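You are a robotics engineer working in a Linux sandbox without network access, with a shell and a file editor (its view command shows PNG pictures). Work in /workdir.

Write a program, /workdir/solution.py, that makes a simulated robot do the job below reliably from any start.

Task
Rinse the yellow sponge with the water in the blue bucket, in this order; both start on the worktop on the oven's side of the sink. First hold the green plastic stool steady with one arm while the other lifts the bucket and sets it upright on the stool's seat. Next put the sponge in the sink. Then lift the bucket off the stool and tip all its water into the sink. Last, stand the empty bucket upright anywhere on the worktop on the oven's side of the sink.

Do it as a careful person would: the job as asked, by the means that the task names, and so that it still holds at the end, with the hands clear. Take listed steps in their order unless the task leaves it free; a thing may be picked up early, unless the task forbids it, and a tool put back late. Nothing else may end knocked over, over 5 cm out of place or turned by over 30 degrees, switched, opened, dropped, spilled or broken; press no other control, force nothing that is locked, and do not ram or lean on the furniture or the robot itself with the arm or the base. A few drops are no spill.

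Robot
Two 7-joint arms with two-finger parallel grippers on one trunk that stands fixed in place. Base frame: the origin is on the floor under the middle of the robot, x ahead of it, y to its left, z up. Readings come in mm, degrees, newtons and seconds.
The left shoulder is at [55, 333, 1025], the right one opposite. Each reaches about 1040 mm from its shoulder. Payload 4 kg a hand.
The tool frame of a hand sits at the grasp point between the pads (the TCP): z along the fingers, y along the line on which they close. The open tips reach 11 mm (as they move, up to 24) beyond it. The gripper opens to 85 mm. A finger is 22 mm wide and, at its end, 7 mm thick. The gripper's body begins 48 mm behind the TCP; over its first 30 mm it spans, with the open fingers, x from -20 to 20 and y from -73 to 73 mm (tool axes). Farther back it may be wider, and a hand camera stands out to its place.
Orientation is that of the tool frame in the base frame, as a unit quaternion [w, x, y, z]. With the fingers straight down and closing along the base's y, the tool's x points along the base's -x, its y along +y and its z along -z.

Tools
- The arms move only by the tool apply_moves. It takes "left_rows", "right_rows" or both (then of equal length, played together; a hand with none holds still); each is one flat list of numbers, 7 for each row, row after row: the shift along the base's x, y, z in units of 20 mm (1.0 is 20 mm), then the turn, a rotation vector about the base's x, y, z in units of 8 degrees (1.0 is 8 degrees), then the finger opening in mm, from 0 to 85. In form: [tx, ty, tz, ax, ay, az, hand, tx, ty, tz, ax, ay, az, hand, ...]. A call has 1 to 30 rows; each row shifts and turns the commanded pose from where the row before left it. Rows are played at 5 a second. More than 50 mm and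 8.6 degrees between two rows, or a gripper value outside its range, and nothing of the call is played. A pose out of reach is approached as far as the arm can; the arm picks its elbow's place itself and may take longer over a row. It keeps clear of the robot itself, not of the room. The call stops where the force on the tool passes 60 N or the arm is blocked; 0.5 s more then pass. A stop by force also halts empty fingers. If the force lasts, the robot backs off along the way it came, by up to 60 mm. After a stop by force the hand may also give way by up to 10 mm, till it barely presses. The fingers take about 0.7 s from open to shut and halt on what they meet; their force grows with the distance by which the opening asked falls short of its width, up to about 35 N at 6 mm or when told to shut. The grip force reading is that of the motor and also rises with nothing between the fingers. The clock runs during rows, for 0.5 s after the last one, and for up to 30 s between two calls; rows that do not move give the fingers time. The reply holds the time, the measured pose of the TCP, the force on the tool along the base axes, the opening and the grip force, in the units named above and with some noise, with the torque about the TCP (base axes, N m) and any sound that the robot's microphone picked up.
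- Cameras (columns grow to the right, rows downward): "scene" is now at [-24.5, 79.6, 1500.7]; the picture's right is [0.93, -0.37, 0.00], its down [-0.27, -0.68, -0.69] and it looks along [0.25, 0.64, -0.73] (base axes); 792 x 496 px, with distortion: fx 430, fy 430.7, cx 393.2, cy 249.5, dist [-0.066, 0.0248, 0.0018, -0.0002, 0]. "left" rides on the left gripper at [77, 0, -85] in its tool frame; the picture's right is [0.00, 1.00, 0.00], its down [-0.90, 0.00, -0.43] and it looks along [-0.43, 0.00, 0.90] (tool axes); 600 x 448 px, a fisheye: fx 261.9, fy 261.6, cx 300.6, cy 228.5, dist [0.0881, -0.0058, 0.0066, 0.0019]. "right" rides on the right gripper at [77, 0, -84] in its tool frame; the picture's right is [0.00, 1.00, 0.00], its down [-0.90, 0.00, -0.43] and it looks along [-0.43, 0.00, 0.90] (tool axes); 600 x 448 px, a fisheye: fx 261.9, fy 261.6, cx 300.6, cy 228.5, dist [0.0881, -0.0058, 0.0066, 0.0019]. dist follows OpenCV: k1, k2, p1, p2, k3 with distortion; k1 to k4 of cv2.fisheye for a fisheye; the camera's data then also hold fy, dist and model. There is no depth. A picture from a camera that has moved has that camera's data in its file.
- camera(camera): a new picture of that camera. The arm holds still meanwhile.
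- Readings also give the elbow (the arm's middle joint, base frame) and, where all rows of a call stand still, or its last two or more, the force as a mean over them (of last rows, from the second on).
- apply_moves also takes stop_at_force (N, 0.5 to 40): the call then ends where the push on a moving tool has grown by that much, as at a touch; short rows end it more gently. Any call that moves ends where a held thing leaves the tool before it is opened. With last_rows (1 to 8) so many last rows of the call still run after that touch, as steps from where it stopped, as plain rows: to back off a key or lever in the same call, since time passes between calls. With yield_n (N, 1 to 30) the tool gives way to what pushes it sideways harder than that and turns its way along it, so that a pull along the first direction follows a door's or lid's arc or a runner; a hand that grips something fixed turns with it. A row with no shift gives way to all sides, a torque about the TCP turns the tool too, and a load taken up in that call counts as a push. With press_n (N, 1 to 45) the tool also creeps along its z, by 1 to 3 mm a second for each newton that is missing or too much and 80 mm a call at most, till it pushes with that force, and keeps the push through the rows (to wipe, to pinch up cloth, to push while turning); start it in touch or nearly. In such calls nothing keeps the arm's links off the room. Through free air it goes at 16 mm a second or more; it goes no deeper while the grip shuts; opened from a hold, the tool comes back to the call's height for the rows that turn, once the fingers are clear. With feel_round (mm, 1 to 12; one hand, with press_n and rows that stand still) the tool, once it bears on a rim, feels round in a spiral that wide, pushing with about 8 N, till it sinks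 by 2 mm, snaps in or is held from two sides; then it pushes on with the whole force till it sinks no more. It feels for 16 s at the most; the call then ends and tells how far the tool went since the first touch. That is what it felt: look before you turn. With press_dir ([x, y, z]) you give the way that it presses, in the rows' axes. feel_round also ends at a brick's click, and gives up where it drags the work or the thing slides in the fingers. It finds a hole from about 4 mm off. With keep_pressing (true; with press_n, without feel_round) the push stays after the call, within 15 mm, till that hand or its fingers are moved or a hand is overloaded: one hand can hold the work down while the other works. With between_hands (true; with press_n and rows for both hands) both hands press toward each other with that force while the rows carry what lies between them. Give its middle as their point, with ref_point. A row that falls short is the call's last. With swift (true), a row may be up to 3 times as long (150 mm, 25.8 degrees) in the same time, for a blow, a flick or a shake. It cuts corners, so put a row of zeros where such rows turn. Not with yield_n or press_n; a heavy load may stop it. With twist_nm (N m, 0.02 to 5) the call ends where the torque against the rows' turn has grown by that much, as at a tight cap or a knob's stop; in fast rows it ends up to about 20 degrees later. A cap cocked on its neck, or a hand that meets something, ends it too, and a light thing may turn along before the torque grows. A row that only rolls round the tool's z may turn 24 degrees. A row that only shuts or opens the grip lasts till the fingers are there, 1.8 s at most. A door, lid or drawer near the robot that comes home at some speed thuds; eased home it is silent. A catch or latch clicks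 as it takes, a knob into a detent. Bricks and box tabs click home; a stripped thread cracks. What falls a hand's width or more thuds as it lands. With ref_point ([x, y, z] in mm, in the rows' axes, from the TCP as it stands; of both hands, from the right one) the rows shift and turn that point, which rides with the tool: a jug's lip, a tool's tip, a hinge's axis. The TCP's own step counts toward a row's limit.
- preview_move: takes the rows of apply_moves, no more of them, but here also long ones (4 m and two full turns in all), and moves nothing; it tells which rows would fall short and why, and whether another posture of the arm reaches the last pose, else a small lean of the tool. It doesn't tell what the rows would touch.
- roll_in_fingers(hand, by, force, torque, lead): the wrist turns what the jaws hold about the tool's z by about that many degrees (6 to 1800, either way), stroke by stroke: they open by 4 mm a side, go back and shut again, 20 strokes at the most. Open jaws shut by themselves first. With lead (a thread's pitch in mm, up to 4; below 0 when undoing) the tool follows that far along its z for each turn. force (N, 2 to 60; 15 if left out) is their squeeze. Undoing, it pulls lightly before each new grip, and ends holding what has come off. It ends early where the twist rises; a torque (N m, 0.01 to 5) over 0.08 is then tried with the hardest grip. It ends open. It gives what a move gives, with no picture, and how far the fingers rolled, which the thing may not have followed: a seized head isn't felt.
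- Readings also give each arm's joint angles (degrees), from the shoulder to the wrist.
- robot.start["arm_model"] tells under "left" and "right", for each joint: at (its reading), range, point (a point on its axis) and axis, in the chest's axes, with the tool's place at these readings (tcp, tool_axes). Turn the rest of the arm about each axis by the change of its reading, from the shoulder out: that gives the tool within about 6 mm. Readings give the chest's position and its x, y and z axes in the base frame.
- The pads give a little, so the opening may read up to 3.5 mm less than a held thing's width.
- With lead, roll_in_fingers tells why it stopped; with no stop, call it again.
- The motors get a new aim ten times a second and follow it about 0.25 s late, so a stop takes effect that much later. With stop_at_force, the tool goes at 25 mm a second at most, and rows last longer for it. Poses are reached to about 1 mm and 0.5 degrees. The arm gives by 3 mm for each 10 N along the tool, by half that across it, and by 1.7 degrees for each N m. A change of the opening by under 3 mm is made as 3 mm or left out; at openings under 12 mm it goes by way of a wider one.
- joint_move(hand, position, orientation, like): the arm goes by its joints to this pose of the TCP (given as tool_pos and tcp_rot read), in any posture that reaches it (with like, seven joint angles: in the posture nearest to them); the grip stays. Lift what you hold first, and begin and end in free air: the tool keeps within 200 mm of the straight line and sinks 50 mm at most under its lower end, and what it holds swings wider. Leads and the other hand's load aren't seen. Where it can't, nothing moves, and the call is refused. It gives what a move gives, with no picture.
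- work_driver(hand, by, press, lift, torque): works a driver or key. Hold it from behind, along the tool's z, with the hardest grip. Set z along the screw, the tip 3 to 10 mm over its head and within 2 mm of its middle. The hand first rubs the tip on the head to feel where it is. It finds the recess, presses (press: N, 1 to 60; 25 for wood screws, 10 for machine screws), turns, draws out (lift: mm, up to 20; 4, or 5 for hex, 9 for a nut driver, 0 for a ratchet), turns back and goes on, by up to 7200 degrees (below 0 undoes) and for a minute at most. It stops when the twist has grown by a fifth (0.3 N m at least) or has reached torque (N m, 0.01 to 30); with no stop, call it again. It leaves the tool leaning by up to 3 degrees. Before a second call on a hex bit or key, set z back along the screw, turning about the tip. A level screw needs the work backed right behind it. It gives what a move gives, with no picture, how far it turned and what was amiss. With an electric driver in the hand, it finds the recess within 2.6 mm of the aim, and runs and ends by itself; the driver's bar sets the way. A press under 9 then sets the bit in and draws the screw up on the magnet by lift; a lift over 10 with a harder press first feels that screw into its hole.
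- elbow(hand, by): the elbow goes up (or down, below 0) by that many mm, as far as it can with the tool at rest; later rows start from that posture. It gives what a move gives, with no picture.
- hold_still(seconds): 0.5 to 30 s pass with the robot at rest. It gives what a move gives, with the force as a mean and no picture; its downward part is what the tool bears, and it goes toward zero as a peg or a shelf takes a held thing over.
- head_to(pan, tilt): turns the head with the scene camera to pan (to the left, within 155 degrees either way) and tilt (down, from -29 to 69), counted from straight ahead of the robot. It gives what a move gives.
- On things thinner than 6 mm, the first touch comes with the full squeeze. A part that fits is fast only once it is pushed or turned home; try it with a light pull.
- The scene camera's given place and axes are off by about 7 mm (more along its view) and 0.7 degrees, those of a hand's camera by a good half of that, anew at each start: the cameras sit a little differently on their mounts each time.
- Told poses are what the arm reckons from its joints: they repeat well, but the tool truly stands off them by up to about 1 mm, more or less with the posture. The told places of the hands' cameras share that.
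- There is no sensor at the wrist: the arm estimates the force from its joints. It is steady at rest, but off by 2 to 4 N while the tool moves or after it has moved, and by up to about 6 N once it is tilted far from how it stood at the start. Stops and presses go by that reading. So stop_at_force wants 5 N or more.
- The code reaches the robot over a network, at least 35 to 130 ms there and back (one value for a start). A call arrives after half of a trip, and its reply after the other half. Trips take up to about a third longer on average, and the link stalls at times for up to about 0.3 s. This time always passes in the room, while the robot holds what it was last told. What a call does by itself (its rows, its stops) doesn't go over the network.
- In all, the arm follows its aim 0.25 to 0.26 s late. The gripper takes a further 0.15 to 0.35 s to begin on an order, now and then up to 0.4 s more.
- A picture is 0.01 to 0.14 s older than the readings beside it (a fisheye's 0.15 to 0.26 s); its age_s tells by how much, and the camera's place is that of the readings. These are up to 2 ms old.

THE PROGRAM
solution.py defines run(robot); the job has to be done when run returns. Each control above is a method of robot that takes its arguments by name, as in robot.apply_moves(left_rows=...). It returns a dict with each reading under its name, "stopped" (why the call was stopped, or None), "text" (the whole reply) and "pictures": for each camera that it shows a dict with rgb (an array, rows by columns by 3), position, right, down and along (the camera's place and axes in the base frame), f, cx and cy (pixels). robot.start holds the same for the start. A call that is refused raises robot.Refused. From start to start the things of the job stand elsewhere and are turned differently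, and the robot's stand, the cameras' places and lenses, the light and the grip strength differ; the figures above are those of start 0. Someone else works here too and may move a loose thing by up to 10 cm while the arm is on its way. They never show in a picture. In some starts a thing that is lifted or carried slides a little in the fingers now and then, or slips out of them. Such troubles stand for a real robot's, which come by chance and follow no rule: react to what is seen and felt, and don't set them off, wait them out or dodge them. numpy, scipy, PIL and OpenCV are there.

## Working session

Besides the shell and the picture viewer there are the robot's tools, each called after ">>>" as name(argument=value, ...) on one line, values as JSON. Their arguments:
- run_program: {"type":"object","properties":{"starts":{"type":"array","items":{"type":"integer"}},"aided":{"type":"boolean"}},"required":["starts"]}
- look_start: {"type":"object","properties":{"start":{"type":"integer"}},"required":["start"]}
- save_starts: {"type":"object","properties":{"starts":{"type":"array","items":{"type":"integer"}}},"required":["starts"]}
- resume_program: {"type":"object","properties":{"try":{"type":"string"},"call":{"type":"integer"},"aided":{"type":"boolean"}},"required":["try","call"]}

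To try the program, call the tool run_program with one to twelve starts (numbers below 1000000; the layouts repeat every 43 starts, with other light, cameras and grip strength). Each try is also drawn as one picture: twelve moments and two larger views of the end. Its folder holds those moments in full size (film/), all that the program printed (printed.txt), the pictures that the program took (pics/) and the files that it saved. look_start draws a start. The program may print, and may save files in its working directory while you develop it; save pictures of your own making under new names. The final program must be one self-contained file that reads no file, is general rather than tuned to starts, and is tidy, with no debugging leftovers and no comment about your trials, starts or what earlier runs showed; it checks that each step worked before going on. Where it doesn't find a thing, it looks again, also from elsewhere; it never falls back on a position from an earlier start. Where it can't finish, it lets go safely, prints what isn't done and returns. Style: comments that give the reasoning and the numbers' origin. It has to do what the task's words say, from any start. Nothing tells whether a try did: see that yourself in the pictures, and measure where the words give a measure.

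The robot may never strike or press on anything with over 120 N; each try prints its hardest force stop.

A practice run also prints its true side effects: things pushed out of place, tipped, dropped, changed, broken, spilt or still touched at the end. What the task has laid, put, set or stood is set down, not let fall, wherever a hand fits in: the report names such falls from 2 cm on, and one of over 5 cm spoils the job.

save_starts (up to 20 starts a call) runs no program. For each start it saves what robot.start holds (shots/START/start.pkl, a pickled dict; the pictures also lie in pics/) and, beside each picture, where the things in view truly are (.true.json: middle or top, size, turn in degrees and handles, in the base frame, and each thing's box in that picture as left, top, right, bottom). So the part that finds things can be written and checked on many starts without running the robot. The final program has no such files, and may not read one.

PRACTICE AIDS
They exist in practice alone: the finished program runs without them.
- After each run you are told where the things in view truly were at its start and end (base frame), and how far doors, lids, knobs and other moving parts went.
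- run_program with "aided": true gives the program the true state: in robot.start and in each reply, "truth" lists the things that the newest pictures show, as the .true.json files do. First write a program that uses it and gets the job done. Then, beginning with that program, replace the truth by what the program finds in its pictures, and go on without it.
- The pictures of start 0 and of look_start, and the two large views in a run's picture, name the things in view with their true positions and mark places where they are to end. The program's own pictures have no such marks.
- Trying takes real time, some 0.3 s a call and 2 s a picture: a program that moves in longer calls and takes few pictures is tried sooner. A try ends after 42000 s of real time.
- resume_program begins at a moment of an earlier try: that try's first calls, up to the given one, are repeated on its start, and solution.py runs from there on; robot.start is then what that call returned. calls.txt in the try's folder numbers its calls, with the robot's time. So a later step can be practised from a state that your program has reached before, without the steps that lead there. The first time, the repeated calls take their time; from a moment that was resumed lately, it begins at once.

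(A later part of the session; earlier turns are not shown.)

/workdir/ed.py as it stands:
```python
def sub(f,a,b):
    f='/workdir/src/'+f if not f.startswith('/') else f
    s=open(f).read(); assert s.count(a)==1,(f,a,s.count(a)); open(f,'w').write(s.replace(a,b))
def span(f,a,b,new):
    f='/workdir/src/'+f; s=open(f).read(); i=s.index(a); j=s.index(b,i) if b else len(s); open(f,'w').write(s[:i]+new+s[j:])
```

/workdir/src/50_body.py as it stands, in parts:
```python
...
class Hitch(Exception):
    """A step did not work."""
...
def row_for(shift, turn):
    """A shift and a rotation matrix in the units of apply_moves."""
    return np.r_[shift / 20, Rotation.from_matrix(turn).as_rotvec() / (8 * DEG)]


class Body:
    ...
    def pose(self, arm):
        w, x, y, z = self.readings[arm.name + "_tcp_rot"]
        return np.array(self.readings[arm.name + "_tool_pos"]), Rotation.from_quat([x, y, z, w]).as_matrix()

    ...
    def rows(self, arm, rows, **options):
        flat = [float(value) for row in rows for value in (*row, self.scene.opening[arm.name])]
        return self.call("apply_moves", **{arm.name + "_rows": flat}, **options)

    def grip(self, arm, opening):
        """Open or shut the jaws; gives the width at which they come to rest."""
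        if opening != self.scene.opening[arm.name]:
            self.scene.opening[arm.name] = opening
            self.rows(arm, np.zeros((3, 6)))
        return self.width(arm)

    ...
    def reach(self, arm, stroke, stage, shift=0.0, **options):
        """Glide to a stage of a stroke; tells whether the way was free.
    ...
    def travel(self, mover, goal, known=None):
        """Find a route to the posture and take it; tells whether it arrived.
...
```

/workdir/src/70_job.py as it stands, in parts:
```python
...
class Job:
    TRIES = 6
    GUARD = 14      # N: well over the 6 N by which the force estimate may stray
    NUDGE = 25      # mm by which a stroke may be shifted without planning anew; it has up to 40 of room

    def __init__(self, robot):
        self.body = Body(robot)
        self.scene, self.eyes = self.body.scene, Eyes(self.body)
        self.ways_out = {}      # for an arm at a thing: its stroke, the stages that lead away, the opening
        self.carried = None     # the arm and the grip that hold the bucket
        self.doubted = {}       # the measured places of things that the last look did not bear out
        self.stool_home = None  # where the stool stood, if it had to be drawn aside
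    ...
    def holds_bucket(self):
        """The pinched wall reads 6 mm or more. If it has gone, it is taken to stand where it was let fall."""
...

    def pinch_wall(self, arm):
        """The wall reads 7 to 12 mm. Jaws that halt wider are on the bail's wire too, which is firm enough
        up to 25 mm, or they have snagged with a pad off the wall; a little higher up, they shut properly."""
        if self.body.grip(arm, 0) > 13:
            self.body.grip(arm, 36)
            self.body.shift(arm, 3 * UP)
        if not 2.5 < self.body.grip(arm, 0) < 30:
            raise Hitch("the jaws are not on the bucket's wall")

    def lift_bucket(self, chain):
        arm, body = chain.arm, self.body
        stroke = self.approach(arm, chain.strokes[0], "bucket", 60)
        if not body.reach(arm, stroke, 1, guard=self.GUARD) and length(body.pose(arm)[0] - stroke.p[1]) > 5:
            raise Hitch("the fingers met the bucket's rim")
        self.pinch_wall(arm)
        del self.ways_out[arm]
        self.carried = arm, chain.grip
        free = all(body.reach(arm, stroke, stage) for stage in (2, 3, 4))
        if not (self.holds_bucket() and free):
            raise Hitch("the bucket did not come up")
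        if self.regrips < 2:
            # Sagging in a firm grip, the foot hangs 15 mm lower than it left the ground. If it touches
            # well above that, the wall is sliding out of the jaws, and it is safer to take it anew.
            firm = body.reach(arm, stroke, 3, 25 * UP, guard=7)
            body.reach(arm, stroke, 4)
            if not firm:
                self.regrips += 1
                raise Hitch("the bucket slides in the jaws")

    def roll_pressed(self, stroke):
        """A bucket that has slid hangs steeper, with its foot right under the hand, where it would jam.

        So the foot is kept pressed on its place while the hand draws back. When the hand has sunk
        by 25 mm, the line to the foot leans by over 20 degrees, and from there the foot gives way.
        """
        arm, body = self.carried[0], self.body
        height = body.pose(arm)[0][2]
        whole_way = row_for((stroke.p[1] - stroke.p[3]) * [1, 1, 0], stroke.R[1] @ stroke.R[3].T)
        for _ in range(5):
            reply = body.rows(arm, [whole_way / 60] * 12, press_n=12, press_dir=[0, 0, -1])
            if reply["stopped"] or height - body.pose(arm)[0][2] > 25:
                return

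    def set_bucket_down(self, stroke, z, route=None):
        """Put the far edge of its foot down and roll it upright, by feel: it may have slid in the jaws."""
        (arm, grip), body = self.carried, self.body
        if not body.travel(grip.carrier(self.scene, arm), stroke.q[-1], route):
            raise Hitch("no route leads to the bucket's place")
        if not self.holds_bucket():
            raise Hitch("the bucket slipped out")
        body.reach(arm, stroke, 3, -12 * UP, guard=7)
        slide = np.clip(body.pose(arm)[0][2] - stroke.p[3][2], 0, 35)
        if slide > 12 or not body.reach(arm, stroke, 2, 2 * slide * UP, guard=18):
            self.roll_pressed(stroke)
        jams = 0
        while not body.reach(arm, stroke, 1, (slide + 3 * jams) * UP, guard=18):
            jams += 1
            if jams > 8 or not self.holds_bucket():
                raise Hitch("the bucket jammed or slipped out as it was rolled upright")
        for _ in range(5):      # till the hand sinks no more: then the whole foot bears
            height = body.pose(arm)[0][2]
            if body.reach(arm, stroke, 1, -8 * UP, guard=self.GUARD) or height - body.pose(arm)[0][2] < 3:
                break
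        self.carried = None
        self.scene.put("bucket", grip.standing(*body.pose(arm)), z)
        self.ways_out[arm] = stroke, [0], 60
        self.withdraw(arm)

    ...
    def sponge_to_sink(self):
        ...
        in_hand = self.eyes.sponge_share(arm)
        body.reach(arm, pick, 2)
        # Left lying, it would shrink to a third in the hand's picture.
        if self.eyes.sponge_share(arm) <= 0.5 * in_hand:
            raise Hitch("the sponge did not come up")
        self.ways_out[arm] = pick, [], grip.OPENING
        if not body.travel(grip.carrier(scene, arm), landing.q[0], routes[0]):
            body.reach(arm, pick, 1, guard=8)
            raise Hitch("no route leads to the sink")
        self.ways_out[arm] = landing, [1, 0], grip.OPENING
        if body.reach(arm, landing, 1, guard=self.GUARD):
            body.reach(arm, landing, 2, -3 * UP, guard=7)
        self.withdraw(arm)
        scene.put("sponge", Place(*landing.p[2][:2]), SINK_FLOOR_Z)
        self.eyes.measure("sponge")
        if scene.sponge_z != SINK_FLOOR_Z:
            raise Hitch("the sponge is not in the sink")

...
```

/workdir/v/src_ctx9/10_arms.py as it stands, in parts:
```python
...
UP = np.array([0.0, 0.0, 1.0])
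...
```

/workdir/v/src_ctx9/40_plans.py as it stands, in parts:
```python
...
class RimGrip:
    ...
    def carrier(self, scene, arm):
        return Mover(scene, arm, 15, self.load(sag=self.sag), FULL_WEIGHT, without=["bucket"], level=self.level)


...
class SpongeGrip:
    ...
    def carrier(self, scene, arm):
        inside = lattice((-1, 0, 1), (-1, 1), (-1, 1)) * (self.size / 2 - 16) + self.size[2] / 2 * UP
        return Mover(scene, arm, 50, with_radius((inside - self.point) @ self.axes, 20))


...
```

```bash
cd /workdir; cut -c1-200 runs/032_start143/log.txt
```

```text
base [482.04450237 115.79887408 448.95113256]
 215.9 #2 start F [2.8, 2.4, -12.9] w 8.0 q [-20, 52, -32, 95, -12, 57, 162] | b [449, 157, 624] y-228 t46 st [477, 117] 129 sp [323, 1027, 926]
 217.2 #3  weight 11.9 F [3.1, 2.3, -11.9] w 8.0 q [-20, 52, -32, 95, -12, 56, 162] | b [451, 157, 623] y-228 t46 st [476, 117] 129 sp [323, 1027, 926]
 218.7 #4  reach 3 7 TOUCH off [1, 0, 37] F [1.4, 3.3, -4.2] w 8.0 q [-21, 54, -35, 95, -9, 56, 160] | b [452, 157, 616] y-228 t46 st [476, 117] 129 sp [323, 1027, 926]
 221.7 #5  press z [475, 130, 814] stopped None F [1.7, 1.3, 7.1] w 8.0 q [-12, 55, -32, 88, -8, 60, 151] | b [460, 142, 617] y-227 t40 st [476, 117] 129 sp [323, 1027, 926]
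 224.7 #6  press z [492, 97, 811] stopped None F [1.9, 1.9, 6.4] w 8.0 q [-4, 57, -29, 79, -6, 66, 143] | b [467, 127, 617] y-226 t34 st [476, 117] 129 sp [323, 1027, 926]
 227.7 #7  press z [508, 64, 804] stopped None F [2.4, 2.5, 3.7] w 8.0 q [4, 61, -26, 68, -5, 73, 135] | b [475, 112, 615] y-225 t28 st [476, 117] 129 sp [323, 1027, 926]
 230.7 #8  press z [526, 32, 794] stopped None F [4.3, -0.2, 2.7] w 8.0 q [11, 67, -24, 54, -4, 83, 129] | b [483, 97, 611] y-224 t22 st [476, 117] 129 sp [323, 1027, 926]
 233.7 #9  press z [542, 0, 778] stopped None F [1.6, 2.8, -0.6] w 8.0 q [18, 76, -21, 34, -3, 96, 123] | b [490, 82, 606] y-224 t16 st [476, 116] 129 sp [323, 1027, 926]
 236.5 #10  reach 1 18 free off [-1, 0, 35] F [1.3, -0.5, -1.1] w 9.0 q [18, 81, -21, 32, -2, 93, 124] | b [472, 116, 582] y-223 t0 st [476, 117] 129 sp [323, 1027, 926]
 237.8 #11  reach 1 14 TOUCH off [0, -1, 35] F [2.9, -0.8, -1.9] w 9.0 q [18, 81, -21, 32, -2, 93, 124] | b [472, 115, 582] y-222 t0 st [476, 116] 130 sp [323, 1027, 926]
 242.1 #13  reach 0  free off [0, 0, 0] F [3.2, 2.8, 1.8] w 60.8 q [19, 79, -21, 28, -2, 98, 122] | b [472, 115, 582] y-222 t0 st [476, 116] 130 sp [323, 1027, 926]
 243.7 #14 == set_bucket_down | b [472, 115, 582] y-222 t0 st [476, 116] 130 sp [323, 1027, 926]
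```

```bash
cd /workdir
sed -n 215,345p src/40_plans.py
```

```text
        return (*grip.poses(spot, x[:, 0] * 2 * np.pi, grip.sag), cost)

    return find_strokes(shape, 3, grip.movers(scene, arm), wrist_flip)


# The pour. Between 65 and 78 degrees the water weighs on the pinch with up to 1 N m, which may pry the
# jaws open. So there the bucket goes low enough for its foot to rest on the worktop, and it keeps
# advancing: a foot that trails cannot jam. Each stage has the bucket's tilt, the TCP's height over the
# worktop, the lip's advance, the weight in the hand, and how far it may stand back or aside to spare reach.
POUR_TILTS, POUR_HEIGHTS, POUR_ADVANCES, POUR_WEIGHTS, POUR_BEFORE, POUR_AFTER = np.array([
    (27 * DEG, 352, -60, FULL_WEIGHT, 1, 0),
    (45 * DEG, 360, -100, FULL_WEIGHT, 0.5, 0),
    (59 * DEG, 345, -110, FULL_WEIGHT, 0, 0),       # the foot is 25 mm up
    (65 * DEG, 309, -45, 12, 0, 0),                 # it touches
    (72 * DEG, 293, -15, 11, 0, 0),                 # the water runs
    (79 * DEG, 272, 15, 6, 0, 0),                   # 0.15 l is left
    (89 * DEG, 292, 15, 4, 0, 0.5),
    (101 * DEG, 295, 15, 4, 0, 1)]).T
POUR_SAG = 3 * DEG      # by which the tool tilts more than the bucket
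POUR_PROPPED, POUR_WET = range(3, 6), range(4, 8)
THROW = 30.0            # mm that the stream flies forward on its way down


def pours(scene, arm, grip, wrist_flip, onto=None):
    """Pours whose stream falls well inside the sink, and on the point onto if there is one."""
    def inside(points):
        return (SINK_HALF - np.abs(scene.kitchen.to_local(points)[..., :2])).min(-1)

    def shape(x):
        spot = scene.kitchen.to_base(vec(*((2 * x[:, 1:3] - 1) * (SINK_HALF - 45)).T, 0))[:, None]
        swings = between(x[:, 3:5], -40, 40) * DEG
        heading = x[:, :1] * 2 * np.pi + swings @ [POUR_BEFORE, POUR_AFTER]
        forward = -rot_z(heading)[..., 0]
        back = unit((arm.shoulder - spot) * [1, 1, 0]) * (200 * x[:, 5:6] * POUR_BEFORE)[..., None]
        lip = spot + back + POUR_ADVANCES[:, None] * forward
        p, R = grip.tool(FAR_LIP, lip, heading, POUR_TILTS + POUR_SAG, -POUR_SAG)
        p[..., 2] = WORKTOP_Z + POUR_HEIGHTS + 25 * x[:, 6:7] * POUR_BEFORE     # it arrives higher where it can
        stream = np.minimum(inside(lip - 25 * forward), inside(lip + (THROW + 50) * forward))[:, POUR_WET].min(1)
        foot = inside(lip - 260 * forward)[:, POUR_PROPPED].max(1)
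        cost = (0.1 * np.maximum(100 - stream, 0) + 2 * np.maximum(45 - stream, 0) + 2 * np.maximum(foot + 35, 0)
                + 3 * np.abs(swings).sum(1) + 4 * (1 - x[:, 6]))
        if onto is not None:
            cost = cost + 0.2 * np.maximum(length((spot[:, 0] + THROW * forward[:, POUR_WET[0]] - onto)[:, :2]) - 10, 0)
        return p, R, cost

    load = np.concatenate([grip.load(), grip.load(sag=-8 * DEG)])
    movers = [grip.carrier(scene, arm)] + [Mover(scene, arm, 15, load, weight, without=["bucket"], near={"counter": 0})
                                           for weight in POUR_WEIGHTS[1:]]
    return find_strokes(shape, 7, movers, wrist_flip, samples=4000, rounds=6)


def stream_point(grip, pour):
    """Where most of this pour's water meets the sink's floor."""
    B = pour.R[POUR_WET[:2]] @ inverse(grip.axes)
    points = pour.p[POUR_WET[:2]] + B @ (FAR_LIP - grip.point) + THROW * unit(B[..., 2] * [1, 1, 0])
    return vec(*points.mean(0)[:2], SINK_FLOOR_Z)


def stool_chains(scene, arm):
    return find_chains(scene, arm, RIM_GRIPS, [bucket_lifts, seat_landings], [-1, -1])


Hold = namedtuple("Hold", "score ease arm stroke pressing chain")


def stool_holds(scene):
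    """Ways to hold the stool that leave the other arm a way to bring the bucket, best first.

    A grip on a leg holds it in all directions, so it counts for more than a press on the seat.
    The ease is the worst score of any stroke.
    """
    holds, alone = [], scene.without_arms()
    for carrier in nearest_arms(scene.bucket.origin + WORKTOP_Z * UP):
        holder = other_arm(carrier)
        for chain in stool_chains(alone, carrier)[:6]:
            landing = chain.strokes[1]
            kept_free = replace(alone, bucket=chain.grip.standing(landing.p[1], landing.R[1]), bucket_z=SEAT_Z,
                                reserved=chain.grip.carrier(alone, carrier).swept(landing.q[1:]))
            for family, bonus in ((leg_grips, 25), (seat_presses, 0)):
                for stroke in family(kept_free, holder)[:2]:
                    if carry_routes(alone.with_arm(holder, stroke.q[-1]), chain):
                        score = min(stroke.score, 25) + bonus * min(stroke.room / 15, 1) + 0.5 * chain.score
                        ease = min(s.score for s in (stroke, *chain.strokes))
                        holds.append(Hold(score, ease, holder, stroke, family is seat_presses, chain))
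                if holds and best_first(holds)[0].score > 55:
                    return best_first(holds)
    return best_first(holds)


def either_arm(scene, point, search, enough=15):
    """The options of the arm nearer to the point, and of the other too if those are poor."""
    options = []
    for arm in nearest_arms(point):
        options = best_first(options + search(scene.with_arm(other_arm(arm), None), arm))
        if options and options[0].score > enough:
            break
    return options


def pour_chains(scene, onto=None):
    """Ways to lift the bucket, pour it and stand it on the worktop, best first."""
    families = [bucket_lifts, lambda *args: pours(*args, onto), worktop_landings]
    return either_arm(scene, (scene.bucket.origin + scene.kitchen.origin) / 2,
                      lambda alone, arm: find_chains(alone, arm, RIM_GRIPS, families, [-1, 0, -1], good=22))


# --- Making a cramped start workable -----------------------------------------
Move = namedtuple("Move", "score arm stroke")
STOOL_OUTLINE = np.concatenate([apply(rot_z(k * np.pi / 2), vec(1, np.linspace(-1, 1, 7), 0)) * leg_half_width(z)
                                + z * UP for k in range(4) for z in (20, 420)])


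def stool_draws(scene, place):
    return either_arm(scene, scene.stool.origin, lambda alone, arm: [
        Move(stroke.score, arm, stroke) for stroke in leg_grips(alone, arm, place)])


def roomier_stool_places(scene):
    """Places at which one arm reaches the stool and the other can set the bucket on it: the best two of each
    ring round its present place, from the inside out."""
    alone = scene.without_arms()
    grips = [(arm, grip, flip) for arm in ARMS.values() for grip in RIM_GRIPS for flip in (1, -1)
             if any(lift.score > 10 for lift in bucket_lifts(alone, arm, grip, flip))]
    fixed = [alone.solids(ARMS["left"])[name] for name in ("robot", "counter", "kitchen")]

    def ease(place, carrier):
        there, landing = replace(alone, stool=place), 0
        press = max((s.score for s in seat_presses(there, other_arm(carrier))), default=0)
        for arm, grip, flip in grips:
            if arm is carrier and 10 < press and landing < min(press, 25):
                landing = max([landing] + [s.score for s in seat_landings(there, arm, grip, flip)])
```

```bash
cd /workdir && cat src/20_room.py | sed -n 130,251p; cat src/30_search.py | sed -n 75,172p
```

```text
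    sponge: Place = None        # its heading runs along its length
    bucket: Place = None        # its heading points at the resting bail
    stool_z: float = 0.0
    sponge_z: float = WORKTOP_Z
    bucket_z: float = WORKTOP_Z
    sponge_size: tuple = SPONGE_SIZES[0]
    bare_from: float = -610.0       # the kitchen's x up to which the bowl and the scale may stand
    reserved: np.ndarray = None     # spheres round space that is to be kept free

    def height(self, name):
        """Of what the thing stands on."""
        return getattr(self, name + "_z")

    def put(self, name, place, z):
        setattr(self, name, place)
        setattr(self, name + "_z", z)

    def with_arm(self, arm, q, opening=85):
        """A copy in which the arm stands otherwise, or with q None is out of the way."""
        return replace(self, q={**self.q, arm.name: q}, opening={**self.opening, arm.name: opening})

    def without_arms(self):
        return replace(self, q=dict.fromkeys(ARMS))

    def robot_spheres(self):
        """Both arms with their stands and the plate, to blank them out of pictures."""
        rows = [with_radius(vec(*lattice((-30, 40, 110), np.arange(-410, 411, 41)).T, 715), 58)]
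        for name, arm in ARMS.items():
            rows.append(np.column_stack(arm.spheres(self.q[name], self.opening[name])))
            rows.append(with_radius(arm.shoulder - np.arange(0, 280, 40)[:, None] * UP, 60))
        return np.concatenate(rows)

    def solids(self, arm):
        """Everything that this arm could hit, by name."""
        other = other_arm(arm)
        bowl_and_scale = boxes(((-963, -10, 910), (self.bare_from, 400, 1025), 0),
                               ((-963, -303, 910), (self.bare_from - 15, 400, 930), 0))
        solids = {"robot": Solid(ORIGIN, ROBOT_BOXES), "counter": Solid(self.kitchen, COUNTER_BOXES),
                  "kitchen": Solid(self.kitchen, np.r_[KITCHEN_BOXES, bowl_and_scale], TAP_SPHERES),
                  "arm": arm_solid(other, self.q[other.name], self.opening[other.name])}
        # Till a thing is found, all the space where it might stand counts as taken.
        solids["stool"] = Solid(self.stool, STOOL_BOXES) if self.stool else Solid(ORIGIN, ANY_STOOL)
        solids["bucket"] = (standing_bucket(self.bucket, self.bucket_z) if self.bucket
                            else Solid(self.kitchen, ANY_BUCKET))
        if self.reserved is not None:
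            solids["reserved"] = Solid(ORIGIN, spheres=self.reserved)
        return solids


class Mover:
    """One arm, with what it holds, among obstacles: tells how much room a posture has.

    load: spheres in the tool frame, of a weight in N. without: solids left out. near: solids that the
    fingers and the load may touch, each with the mm by which the rest of the hand may come closer
    than to others. level: the direction in the tool frame that has to keep pointing up.
    """
    MM_PER_RADIAN = 5 / DEG             # a joint 6 degrees from its end counts like 30 mm of room,
    MM_PER_NM = 20                      # and so do 1.5 N m of strength over the 1 that moving takes
    LEVEL_SLACK = 15 * DEG              # which leaves the load 8 degrees of sway at 35 mm of room

    def __init__(self, scene, arm, opening, load=None, weight=0.0, without=(), near=None, level=None):
        self.arm, self.opening, self.load, self.weight = arm, opening, load, weight
        self.near, self.level = near or {}, level
        self.solids = {name: solid for name, solid in scene.solids(arm).items() if name not in without}
        self.base = arm_base(arm)

    def rooms(self, q):
        """On a last axis: the room of the arm, of its load, and to the limits of joints, strength and sway."""
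        flat = q.reshape(-1, 7)
        parts = [self._rooms(flat[i:i + 400]) for i in range(0, len(flat), 400)]
        return np.concatenate(parts or [[]]).reshape(q.shape[:-1] + (3,))

    def room(self, q):
        return self.rooms(q).min(-1)

    def spheres(self, q):
        centres, radii = self.arm.spheres(q, self.opening)
        if self.load is None:
            return centres, radii
        # Heights are known much better than places, so a load may pass 15 mm lower.
        p, R = self.arm.pose(q)
        load = p[..., None, :] + self.load[:, :3] @ inverse(R) + 15 * UP
        return np.concatenate([centres, load], -2), np.r_[radii, self.load[:, 3]]

    def swept(self, path):
        """Spheres round the space that the arm and its load take at these postures."""
        centres, radii = self.spheres(np.array(path))
        return np.c_[centres.reshape(-1, 3), np.tile(radii, len(path))]

    def _rooms(self, q):
        centres, radii = self.spheres(q)
        gaps = np.full(centres.shape[:2], 1e4)
        gaps[:, 6:] = self.base.distance(centres[:, 6:])
        for name, solid in self.solids.items():
            distances = solid.distance(centres)
            if name in self.near:
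                distances[:, HAND_PART] += self.near[name]
                distances[:, FINGER_PART.start:] = 1e4
            np.minimum(gaps, distances, out=gaps)
        # The hand against its own upper arm, and the load against the forearm too.
        for own, first in ((slice(0, 5), HAND_PART.start + 1), (slice(5, 11), FINGER_PART.stop)):
            distances = length(centres[:, own, None] - centres[:, None, first:]) - radii[own, None]
            gaps[:, first:] = np.minimum(gaps[:, first:], distances.min(1))
        arm_gaps, load_gaps = np.split(gaps - radii, [FINGER_PART.stop], 1)
        play = joint_room(q) * self.MM_PER_RADIAN
        if self.weight:
            play = np.minimum(play, (SHOULDER_STRENGTH - 1 - self.arm.strain(q, self.weight)) * self.MM_PER_NM)
        if self.level is not None:
            sway = np.arccos(np.clip(self.arm.pose(q)[1][:, 2] @ self.level, -1, 1))
            # A nearly straight wrist would have to spin to keep the load level, so that counts as a limit too.
            play = np.minimum(play, np.minimum(self.LEVEL_SLACK - sway, 0.4 * np.abs(q[:, 5]) + 2 * DEG)
                              * self.MM_PER_RADIAN)
        return np.c_[arm_gaps.min(1), load_gaps.min(1, initial=1e4), play]

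    def levelled(self, q):
        """The postures with the wrist bent so that the load hangs as it should."""
        if self.level is None:
            return q
        R = self.arm.pose(q)[1]
        up = apply(R, self.level)
        back = unit(np.cross(up, UP)) * np.arccos(np.clip(up[..., 2:], -1, 1))
        return self.arm.with_tool_axes(q, Rotation.from_rotvec(back).as_matrix() @ R)

    def __init__(self, mover, start, goal, need):
        self.mover, self.ends, self.need = mover, np.array([start, goal]), need
        self.end_rooms = mover.rooms(self.ends)

    def passes(self, q):
        """Close to a cramped end, less room will do."""
        eased = self.end_rooms - 3 + 0.04 * np.maximum(sweep(q[..., None, :], self.ends) - 60, 0)[..., None]
        return (self.mover.rooms(q) >= np.minimum(self.need, eased.min(-2))).all(-1)

    def clear(self, a, b):
        steps = int(np.max(sweep(a, b)) / self.GRAIN) + 2
        return self.passes(np.linspace(a, b, steps)[1:]).all(0)

    def find(self, rounds):
        if self.clear(*self.ends):
            return list(self.ends)
        trees = [(end[None], np.array([-1])) for end in self.ends]
        for k in range(2 * rounds):
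            (nodes, parents), others = trees[k % 2], trees[1 - k % 2][0]
            aims = np.concatenate([others[-4:], self._samples(nodes, 20)])
            nearest = sweep(aims[:, None], nodes).argmin(1)
            a = nodes[nearest]
            part = np.minimum(1, self.STEP * RANDOM.uniform(0.3, 1, len(a)) / np.maximum(sweep(a, aims), 1))
            b = self.mover.levelled(a + (aims - a) * part[:, None])
            good = np.flatnonzero((sweep(a, b) < 1.5 * self.STEP) & self.passes(b))
            if len(good):
                good = good[self.clear(a[good], b[good])]
            if not len(good):
                continue
            trees[k % 2] = np.concatenate([nodes, b[good]]), np.r_[parents, nearest[good]]
            gaps = sweep(b[good, None], others)
            mine, theirs = np.unravel_index(gaps.argmin(), gaps.shape)
            bridge = self._bridge(b[good[mine]], others[theirs])
            if bridge is not None:
                path = self._branch(trees[k % 2], len(nodes) + mine)[::-1] + bridge
                path += self._branch(trees[1 - k % 2], theirs)
                return self._shortened(path[::-1] if k % 2 else path)
        return None

    def _samples(self, nodes, count):
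        """A third each: anywhere, about the straight way, and about the tree."""
        n = count // 3
        anywhere = RANDOM.uniform(Q_LOW, Q_HIGH, (n, 7))
        along = between(RANDOM.random((n, 1)), *self.ends) + RANDOM.normal(0, 0.6, (n, 7))
        about = nodes[RANDOM.integers(len(nodes), size=n)] + RANDOM.normal(0, 0.3, (n, 7))
        return np.concatenate([anywhere, along, about])

    def _bridge(self, a, b):
        """The postures between a and b on a straight, levelled way, or None if it is blocked."""
        way = np.linspace(a, b, int(sweep(a, b) / self.STEP) + 2)
        if len(way) > 2:
            way[1:-1] = self.mover.levelled(way[1:-1])
        if sweep(way[1:], way[:-1]).max() < 2 * self.STEP and self.passes(way).all() \
                and self.clear(way[:-1], way[1:]).all():
            return list(way[1:-1])
        return None

    @staticmethod
    def _branch(tree, index):
        path = []
        while index >= 0:
            path.append(tree[0][index])
            index = tree[1][index]
        return path

    def _shortened(self, path):
        for _ in range(40):
            i, j = np.sort(RANDOM.choice(len(path), 2, replace=False))
            bridge = self._bridge(path[i], path[j]) if j > i + 1 else None
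            if bridge is not None:
                path = path[:i + 1] + bridge + path[j:]
        kept = [0]
        while kept[-1] < len(path) - 1:
            i = kept[-1]
            kept.append(next(j for j in range(len(path) - 1, i, -1) if j == i + 1 or self.clear(path[i], path[j])))
        return [path[i] for i in kept]


# The rooms (see Mover.rooms) that a route should leave, from ample to scant. A load needs more than
# the arm, as it may hang 10 degrees otherwise than reckoned.
NEEDS = [(35, 70, 35), (28, 45, 28), (18, 25, 18), (8, 12, 8)]


def find_route(mover, start, goal, needs=NEEDS[:3], known=None, rounds=50):
    """Postures from start to goal with as much of the needed room as can be had, or None.

    known: the postures of a route found earlier from close by.
    """
    if known is not None:
        path = np.array([start, *known[1:]])
        if Router(mover, start, goal, NEEDS[2]).clear(path[:-1], path[1:]).all():
            return list(path)
    for need in needs:
        path = Router(mover, start, goal, need).find(rounds)
        if path:
            return path
    return None
```

```bash
cd /workdir && python3 - <<'E'
from ed import *
sub('70_job.py','''    def pinch_wall(self, arm):''','''    def check_hold(self):
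        if not self.holds_bucket():
            raise Hitch("the bucket slipped out")

    def pinch_wall(self, arm):''')
span('70_job.py','''        if self.regrips < 2:''','''        for _ in range(5):      # till the hand sinks''','''        if self.regrips < 2:
            # Sagging in a firm grip, the foot hangs 15 mm lower than it left the ground. If it touches
            # well above that, the wall is sliding out of the jaws, and it is safer to take it anew.
            loose = self.feel_ground(stroke, 25) > 28
            body.reach(arm, stroke, 4)
            if loose:
                self.regrips += 1
                raise Hitch("the bucket slides in the jaws")

    def feel_ground(self, stroke, lowest):
        """Lower the hanging bucket till its foot touches; gives the hand's height over that planned for the touch.

        The force estimate may also stop it in free air, so an early touch is felt a second time.
        """
        arm, body = self.carried[0], self.body
        for _ in range(2):
            free = body.reach(arm, stroke, 3, lowest * UP, guard=7)
            height = body.pose(arm)[0][2] - stroke.p[3][2]
            if free or height < self.SLID:
                break
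        return height

    def roll_pressed(self, stroke):
        """A bucket that has slid hangs steeper, with its foot right under the hand, where it would jam.

        So the foot is kept pressed on its place while the hand draws back. When the hand has sunk
        by 25 mm, the line to the foot leans by over 20 degrees, and from there on the foot gives way.
        """
        arm, body = self.carried[0], self.body
        height = body.pose(arm)[0][2]
        whole_way = row_for((stroke.p[1] - body.pose(arm)[0]) * [1, 1, 0], stroke.R[1] @ body.pose(arm)[1].T)
        for _ in range(5):
            self.check_hold()
            if height - body.pose(arm)[0][2] > 25:
                return
            body.rows(arm, [whole_way / 60] * 12, press_n=12, press_dir=[0, 0, -1])
        self.check_hold()

    def set_bucket_down(self, stroke, z, route=None):
        """Put the far edge of its foot down and roll it upright, by feel: it may have slid in the jaws."""
        (arm, grip), body = self.carried, self.body
        if not body.travel(grip.carrier(self.scene, arm), stroke.q[-1], route):
            raise Hitch("no route leads to the bucket's place")
        self.check_hold()
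        slide = np.clip(self.feel_ground(stroke, -12), 0, 35)
        if slide >= self.SLID or not body.reach(arm, stroke, 2, 2 * slide * UP, guard=18):
            self.roll_pressed(stroke)
        for jams in range(8):       # each try takes the hand about 10 mm further back
            if body.reach(arm, stroke, 1, (slide + 3 * jams) * UP, guard=18):
                break
            self.check_hold()
        else:
            raise Hitch("the bucket jammed as it was rolled upright")
''')
sub('70_job.py','''            raise Hitch("no route leads to the sink")
        if not self.holds_bucket():
            raise Hitch("the bucket slipped out")
''','''            raise Hitch("no route leads to the sink")
        self.check_hold()
''')
sub('70_job.py','''    NUDGE = 25 ''','''    SLID = 12       # mm of slide in the jaws up to which the bucket still lands as planned
    NUDGE = 25 ''')
E
sed -n 84,200p src/70_job.py
```

```text
        stroke, stages, opening = self.ways_out.pop(arm)
        self.body.grip(arm, opening)
        for stage in stages:
            self.body.reach(arm, stroke, stage)
        self.body.grip(arm, 85)

    def let_go(self):
        """Stand the bucket down if it is still in the hand, then take both hands away; tells whether that worked."""
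        try:
            if self.carried and self.holds_bucket():
                self.stand_bucket_somewhere()
            for arm in list(self.ways_out)[::-1]:
                self.withdraw(arm)
            for arm in ARMS.values():
                self.body.grip(arm, 85)
        except (Hitch, self.body.robot.Refused) as hitch:
            print(f"Hitch in letting go: {hitch}.")
            return False
        return True

    # --- The bucket ---
    def holds_bucket(self):
        """The pinched wall reads 6 mm or more. If it has gone, it is taken to stand where it was let fall."""
        arm, grip = self.carried
        self.body.weight(arm)
        if self.body.width(arm) > 2.5:
            return True
        p, R = self.body.pose(arm)
        self.carried, self.scene.bucket = None, grip.standing(p, R)
        self.ways_out[arm] = Stroke(0, 0, [self.scene.q[arm.name]], [p + 30 * UP], [R]), [], 85
        return False

    def check_hold(self):
        if not self.holds_bucket():
            raise Hitch("the bucket slipped out")

    def pinch_wall(self, arm):
        """The wall reads 7 to 12 mm. Jaws that halt wider are on the bail's wire too, which is firm enough
        up to 25 mm, or they have snagged with a pad off the wall; a little higher up, they shut properly."""
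        if self.body.grip(arm, 0) > 13:
            self.body.grip(arm, 36)
            self.body.shift(arm, 3 * UP)
        if not 2.5 < self.body.grip(arm, 0) < 30:
            raise Hitch("the jaws are not on the bucket's wall")

    def lift_bucket(self, chain):
        arm, body = chain.arm, self.body
        stroke = self.approach(arm, chain.strokes[0], "bucket", 60)
        if not body.reach(arm, stroke, 1, guard=self.GUARD) and length(body.pose(arm)[0] - stroke.p[1]) > 5:
            raise Hitch("the fingers met the bucket's rim")
        self.pinch_wall(arm)
        del self.ways_out[arm]
        self.carried = arm, chain.grip
        free = all(body.reach(arm, stroke, stage) for stage in (2, 3, 4))
        if not (self.holds_bucket() and free):
            raise Hitch("the bucket did not come up")
        if self.regrips < 2:
            # Sagging in a firm grip, the foot hangs 15 mm lower than it left the ground. If it touches
            # well above that, the wall is sliding out of the jaws, and it is safer to take it anew.
            loose = self.feel_ground(stroke, 25) > 28
            body.reach(arm, stroke, 4)
            if loose:
                self.regrips += 1
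                raise Hitch("the bucket slides in the jaws")

    def feel_ground(self, stroke, lowest):
        """Lower the hanging bucket till its foot touches; gives the hand's height over that planned for the touch.

        The force estimate may also stop it in free air, so an early touch is felt a second time.
        """
        arm, body = self.carried[0], self.body
        for _ in range(2):
            free = body.reach(arm, stroke, 3, lowest * UP, guard=7)
            height = body.pose(arm)[0][2] - stroke.p[3][2]
            if free or height < self.SLID:
                break
        return height

    def roll_pressed(self, stroke):
        """A bucket that has slid hangs steeper, with its foot right under the hand, where it would jam.

        So the foot is kept pressed on its place while the hand draws back. When the hand has sunk
        by 25 mm, the line to the foot leans by over 20 degrees, and from there on the foot gives way.
        """
        arm, body = self.carried[0], self.body
        height = body.pose(arm)[0][2]
        whole_way = row_for((stroke.p[1] - body.pose(arm)[0]) * [1, 1, 0], stroke.R[1] @ body.pose(arm)[1].T)
        for _ in range(5):
            self.check_hold()
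            if height - body.pose(arm)[0][2] > 25:
                return
            body.rows(arm, [whole_way / 60] * 12, press_n=12, press_dir=[0, 0, -1])
        self.check_hold()

    def set_bucket_down(self, stroke, z, route=None):
        """Put the far edge of its foot down and roll it upright, by feel: it may have slid in the jaws."""
        (arm, grip), body = self.carried, self.body
        if not body.travel(grip.carrier(self.scene, arm), stroke.q[-1], route):
            raise Hitch("no route leads to the bucket's place")
        self.check_hold()
        slide = np.clip(self.feel_ground(stroke, -12), 0, 35)
        if slide >= self.SLID or not body.reach(arm, stroke, 2, 2 * slide * UP, guard=18):
            self.roll_pressed(stroke)
        for jams in range(8):       # each try takes the hand about 10 mm further back
            if body.reach(arm, stroke, 1, (slide + 3 * jams) * UP, guard=18):
                break
            self.check_hold()
        else:
            raise Hitch("the bucket jammed as it was rolled upright")
        for _ in range(5):      # till the hand sinks no more: then the whole foot bears
            height = body.pose(arm)[0][2]
            if body.reach(arm, stroke, 1, -8 * UP, guard=self.GUARD) or height - body.pose(arm)[0][2] < 3:
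                break
        self.carried = None
        self.scene.put("bucket", grip.standing(*body.pose(arm)), z)
        self.ways_out[arm] = stroke, [0], 60
        self.withdraw(arm)
```

```bash
cd /workdir && python3 - <<'E'
from ed import *
sub('70_job.py','self.feel_ground(stroke, 25) > 28','self.feel_ground(stroke, 25) > 30')
span('70_job.py','''    def roll_pressed(self''','''    def set_bucket_down''','''    def roll_pressed(self, stroke):
        """A full bucket that has slid hangs steeper, with its foot right under the hand, where it would jam.

        So the foot is kept pressed on its place while the hand draws back. When the hand has sunk
        by 25 mm, the line to the foot leans by over 20 degrees, and from there on the foot gives way.
        """
        arm, body = self.carried[0], self.body
        self.check_hold()
        p, R = body.pose(arm)
        whole_way = row_for((stroke.p[1] - p) * [1, 1, 0], stroke.R[1] @ R.T)
        for _ in range(5):
            if body.rows(arm, [whole_way / 60] * 12, press_n=12, press_dir=[0, 0, -1])["stopped"]:
                self.check_hold()
            if p[2] - body.pose(arm)[0][2] > 25:
                return

''')
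sub('70_job.py','''        if slide >= self.SLID or not body.reach(arm, stroke, 2, 2 * slide * UP, guard=18):
''','''        steep = slide >= self.SLID and not self.poured
        if steep or not body.reach(arm, stroke, 2, (slide + min(slide, 24)) * UP, guard=18):    # a flatter arc
''')
E
./build.sh; export OMP_NUM_THREADS=1; python3 -c "import solution"; python3 -m pyflakes solution.py 2>/dev/null | head; awk 'length>120' src/*.py | head; cat src/65_eyes.py
```

```text
2308 solution.py
    smooth = np.stack([angle * 0 + 1, np.cos(angle), np.sin(angle), 0.3 * np.cos(2 * angle), 0.3 * np.sin(2 * angle)], 1)


# --- Keeping track of the things -------------------------------------------------
class Eyes:
    """Takes pictures and writes what they show into the scene."""

    def __init__(self, body):
        self.body, self.scene = body, body.scene
        pictures = body.robot.start["pictures"]
        self.casts = {camera: colour_cast(picture["rgb"]) for camera, picture in pictures.items()}
        self.shapes = {name: kind.shapes[0] for name, kind in KINDS.items()}
        self.views = [self._view(camera, picture) for camera, picture in pictures.items()]

    def _view(self, camera, picture):
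        return View(picture, self.casts[camera], self.scene.robot_spheres())

    def take(self, camera):
        self.body.call("hold_still", seconds=0.5)       # a picture is up to 0.26 s older than its place
        return self._view(camera, self.body.call("camera", camera=camera)["pictures"][camera])

    def survey(self):
        """Find the kitchen, turning the head further round if need be, and what else those pictures show."""
        pan = self.body.readings["head pan, tilt"][0]
        for further in (50, -50, 100, -100, None):
            kitchen, contrast, sink_contrast = find_kitchen(self.views)
            if contrast > 0.27 and sink_contrast > 0.15:        # the true place gives 0.3 and 0.2 or more
                break
            if further is None:
                raise Unseen("the sink was not found")
            self.body.call("head_to", pan=float(np.clip(pan + further, -150, 150)), tilt=42)
            self.views.append(self.take("scene"))
        self.scene.kitchen = kitchen
        for name in ("bucket", "stool"):
            self.sight(name, self.views) or self.scan(name)

    def sharpen_kitchen(self, view):
        """The hands' cameras are nearer and better placed than the head's, so they have the last word."""
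        self.views.append(view)
        kitchen, _, sink_contrast = refine_kitchen([v for v in self.views if v.on_hand], self.scene.kitchen)
        if sink_contrast > 0.2 and kitchen.gap(self.scene.kitchen) < 40:
            self.scene.kitchen = kitchen

    def grounds(self, name):
        """Where a thing can stand, as (height, test for places, points to look at); its last known ground first."""
        kitchen, stool = self.scene.kitchen, self.scene.stool
        if name == "stool":
            return [(0.0, lambda points: (length(points[:, :2]) < 1200) & (kitchen.to_local(points)[:, 1] < -300),
                     kitchen.to_base([[-300, -560, 0], [150, -560, 0], [-750, -650, 0]]))]
        grounds = [(WORKTOP_Z, within(kitchen, (-900, -350), (-230, 320)), kitchen.to_base([[-480, 30, 0]]))]
        if name == "sponge":
            grounds.append((SINK_FLOOR_Z, within(kitchen, -SINK_HALF, SINK_HALF), [kitchen.origin]))
        elif stool:
            grounds.append((SEAT_Z, within(stool, -2 * SEAT_HALF, 2 * SEAT_HALF), [stool.origin]))
        return sorted(grounds, key=lambda ground: ground[0] != self.scene.height(name))

    def targets(self, name):
        """Points at the height of the thing's top: where it was last seen, then where else it may be."""
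        top, known = self.shapes[name].height, getattr(self.scene, name)
        others = [point + (z + top) * UP for z, _, points in self.grounds(name) for point in points]
        return ([known.origin + (self.scene.height(name) + top) * UP] if known else []) + others

    def sight(self, name, views):
        """Note a thing's place from the nearest view that surely shows it; tells whether there was one."""
        kind, known = KINDS[name], getattr(self.scene, name)
        for z, allowed, _ in self.grounds(name):
            fits = [fit for view in views if (fit := sure_fit(view, kind, z, allowed, known))]
            if fits:
                fit = min(fits, key=lambda fit: length(fit.view.position - fit.place.origin - z * UP))
                self.scene.put(name, like_turned(fit.place, known, kind.period), z)
                self.shapes[name] = fit.shape
                self.scene.sponge_size = self.shapes["sponge"].box
                return True
        return False

    def scan(self, name):
        """Look for a thing with the head."""
        for target in self.targets(name):
            self.body.face(target)
            if self.sight(name, [self.take("scene")]):
                return True
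        return False

    def look_closely(self, name, target, arms, earlier=(), reserved=None):
        """A picture of the target from above by one of these arms, from another side than the earlier ones."""
        for arm in arms:
            for q in viewpoints(replace(self.scene, reserved=reserved), arm, name, target, earlier)[:6]:
                if self.body.travel_empty(arm, q):
                    return self.take(arm.name)
        return None

    def measure(self, name):
        """Find a thing and measure its place from close by; of the bucket, also the way its bail lies."""
        views, spouts, lost = [], [], 0
        if getattr(self.scene, name) is None:
            self.scan(name)
        for look in range(7):
            targets = self.targets(name)
            target = targets[max(lost - 1, 0) % len(targets)]
            view = self.look_closely(name, target, nearest_arms(target)[::-1 if look == 3 else 1], views)
            views += [view] if view else []
            if not (view and self.sight(name, [view])):
                if spouts:      # the place is measured; this view was only to settle the heading
                    return
                lost = 0 if self.scan(name) else lost + 1
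                continue
            found = self.targets(name)[0]
            if length(found - target) > 130:        # it lay at the picture's edge, where the errors are larger
                continue
            if self.scene.height(name) == WORKTOP_Z:
                self.sharpen_kitchen(view)
                # Where it stands, and 40 mm round it, nothing else does.
                edge = self.scene.kitchen.to_local(found)[0] - min(self.shapes[name].size, BASE_RADIUS) - 40
                self.scene.bare_from = min(self.scene.bare_from, edge)
            if name != "bucket":
                return
            spouts.append(spout_evidence(view, found - BUCKET_HEIGHT * UP))
            heading, lead = likeliest_heading(sum(spouts))
            self.scene.bucket = Place(*found[:2], heading)
            if lead > 2.5 or len(spouts) == 3:      # a spout in plain view leads by 3.5 or more
                return
        if not spouts:
            raise Unseen(f"the {name} was not found")

    def recheck(self, name, view):
        """The thing's place in a view taken just before the hand takes hold, or None.

        That close only a part of it shows, which is enough to tell whether it has moved.
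        """
        kind, known = KINDS[name], getattr(self.scene, name)
        z, allowed, _ = self.grounds(name)[0]
        fit = find_standing(view, kind, self.shapes[name], z, allowed, known)
        if fit is None or fit.seen < 0.4 * kind.sure_edge or fit.stray > 0.3:
            return None
        return like_turned(fit.place, known, kind.period)

    def sponge_share(self, arm):
        """How much of the hand's picture the sponge fills."""
        return np.mean(KINDS["sponge"].colour(self.take(arm.name)) > 0)


def like_turned(place, known, period):
    """Of the headings in which a thing looks the same, take that nearest to the known one."""
    if known is None:
        return place
    return Place(*place.origin[:2], known.yaw + (wrap(place.yaw - known.yaw, period) if period else 0))
```

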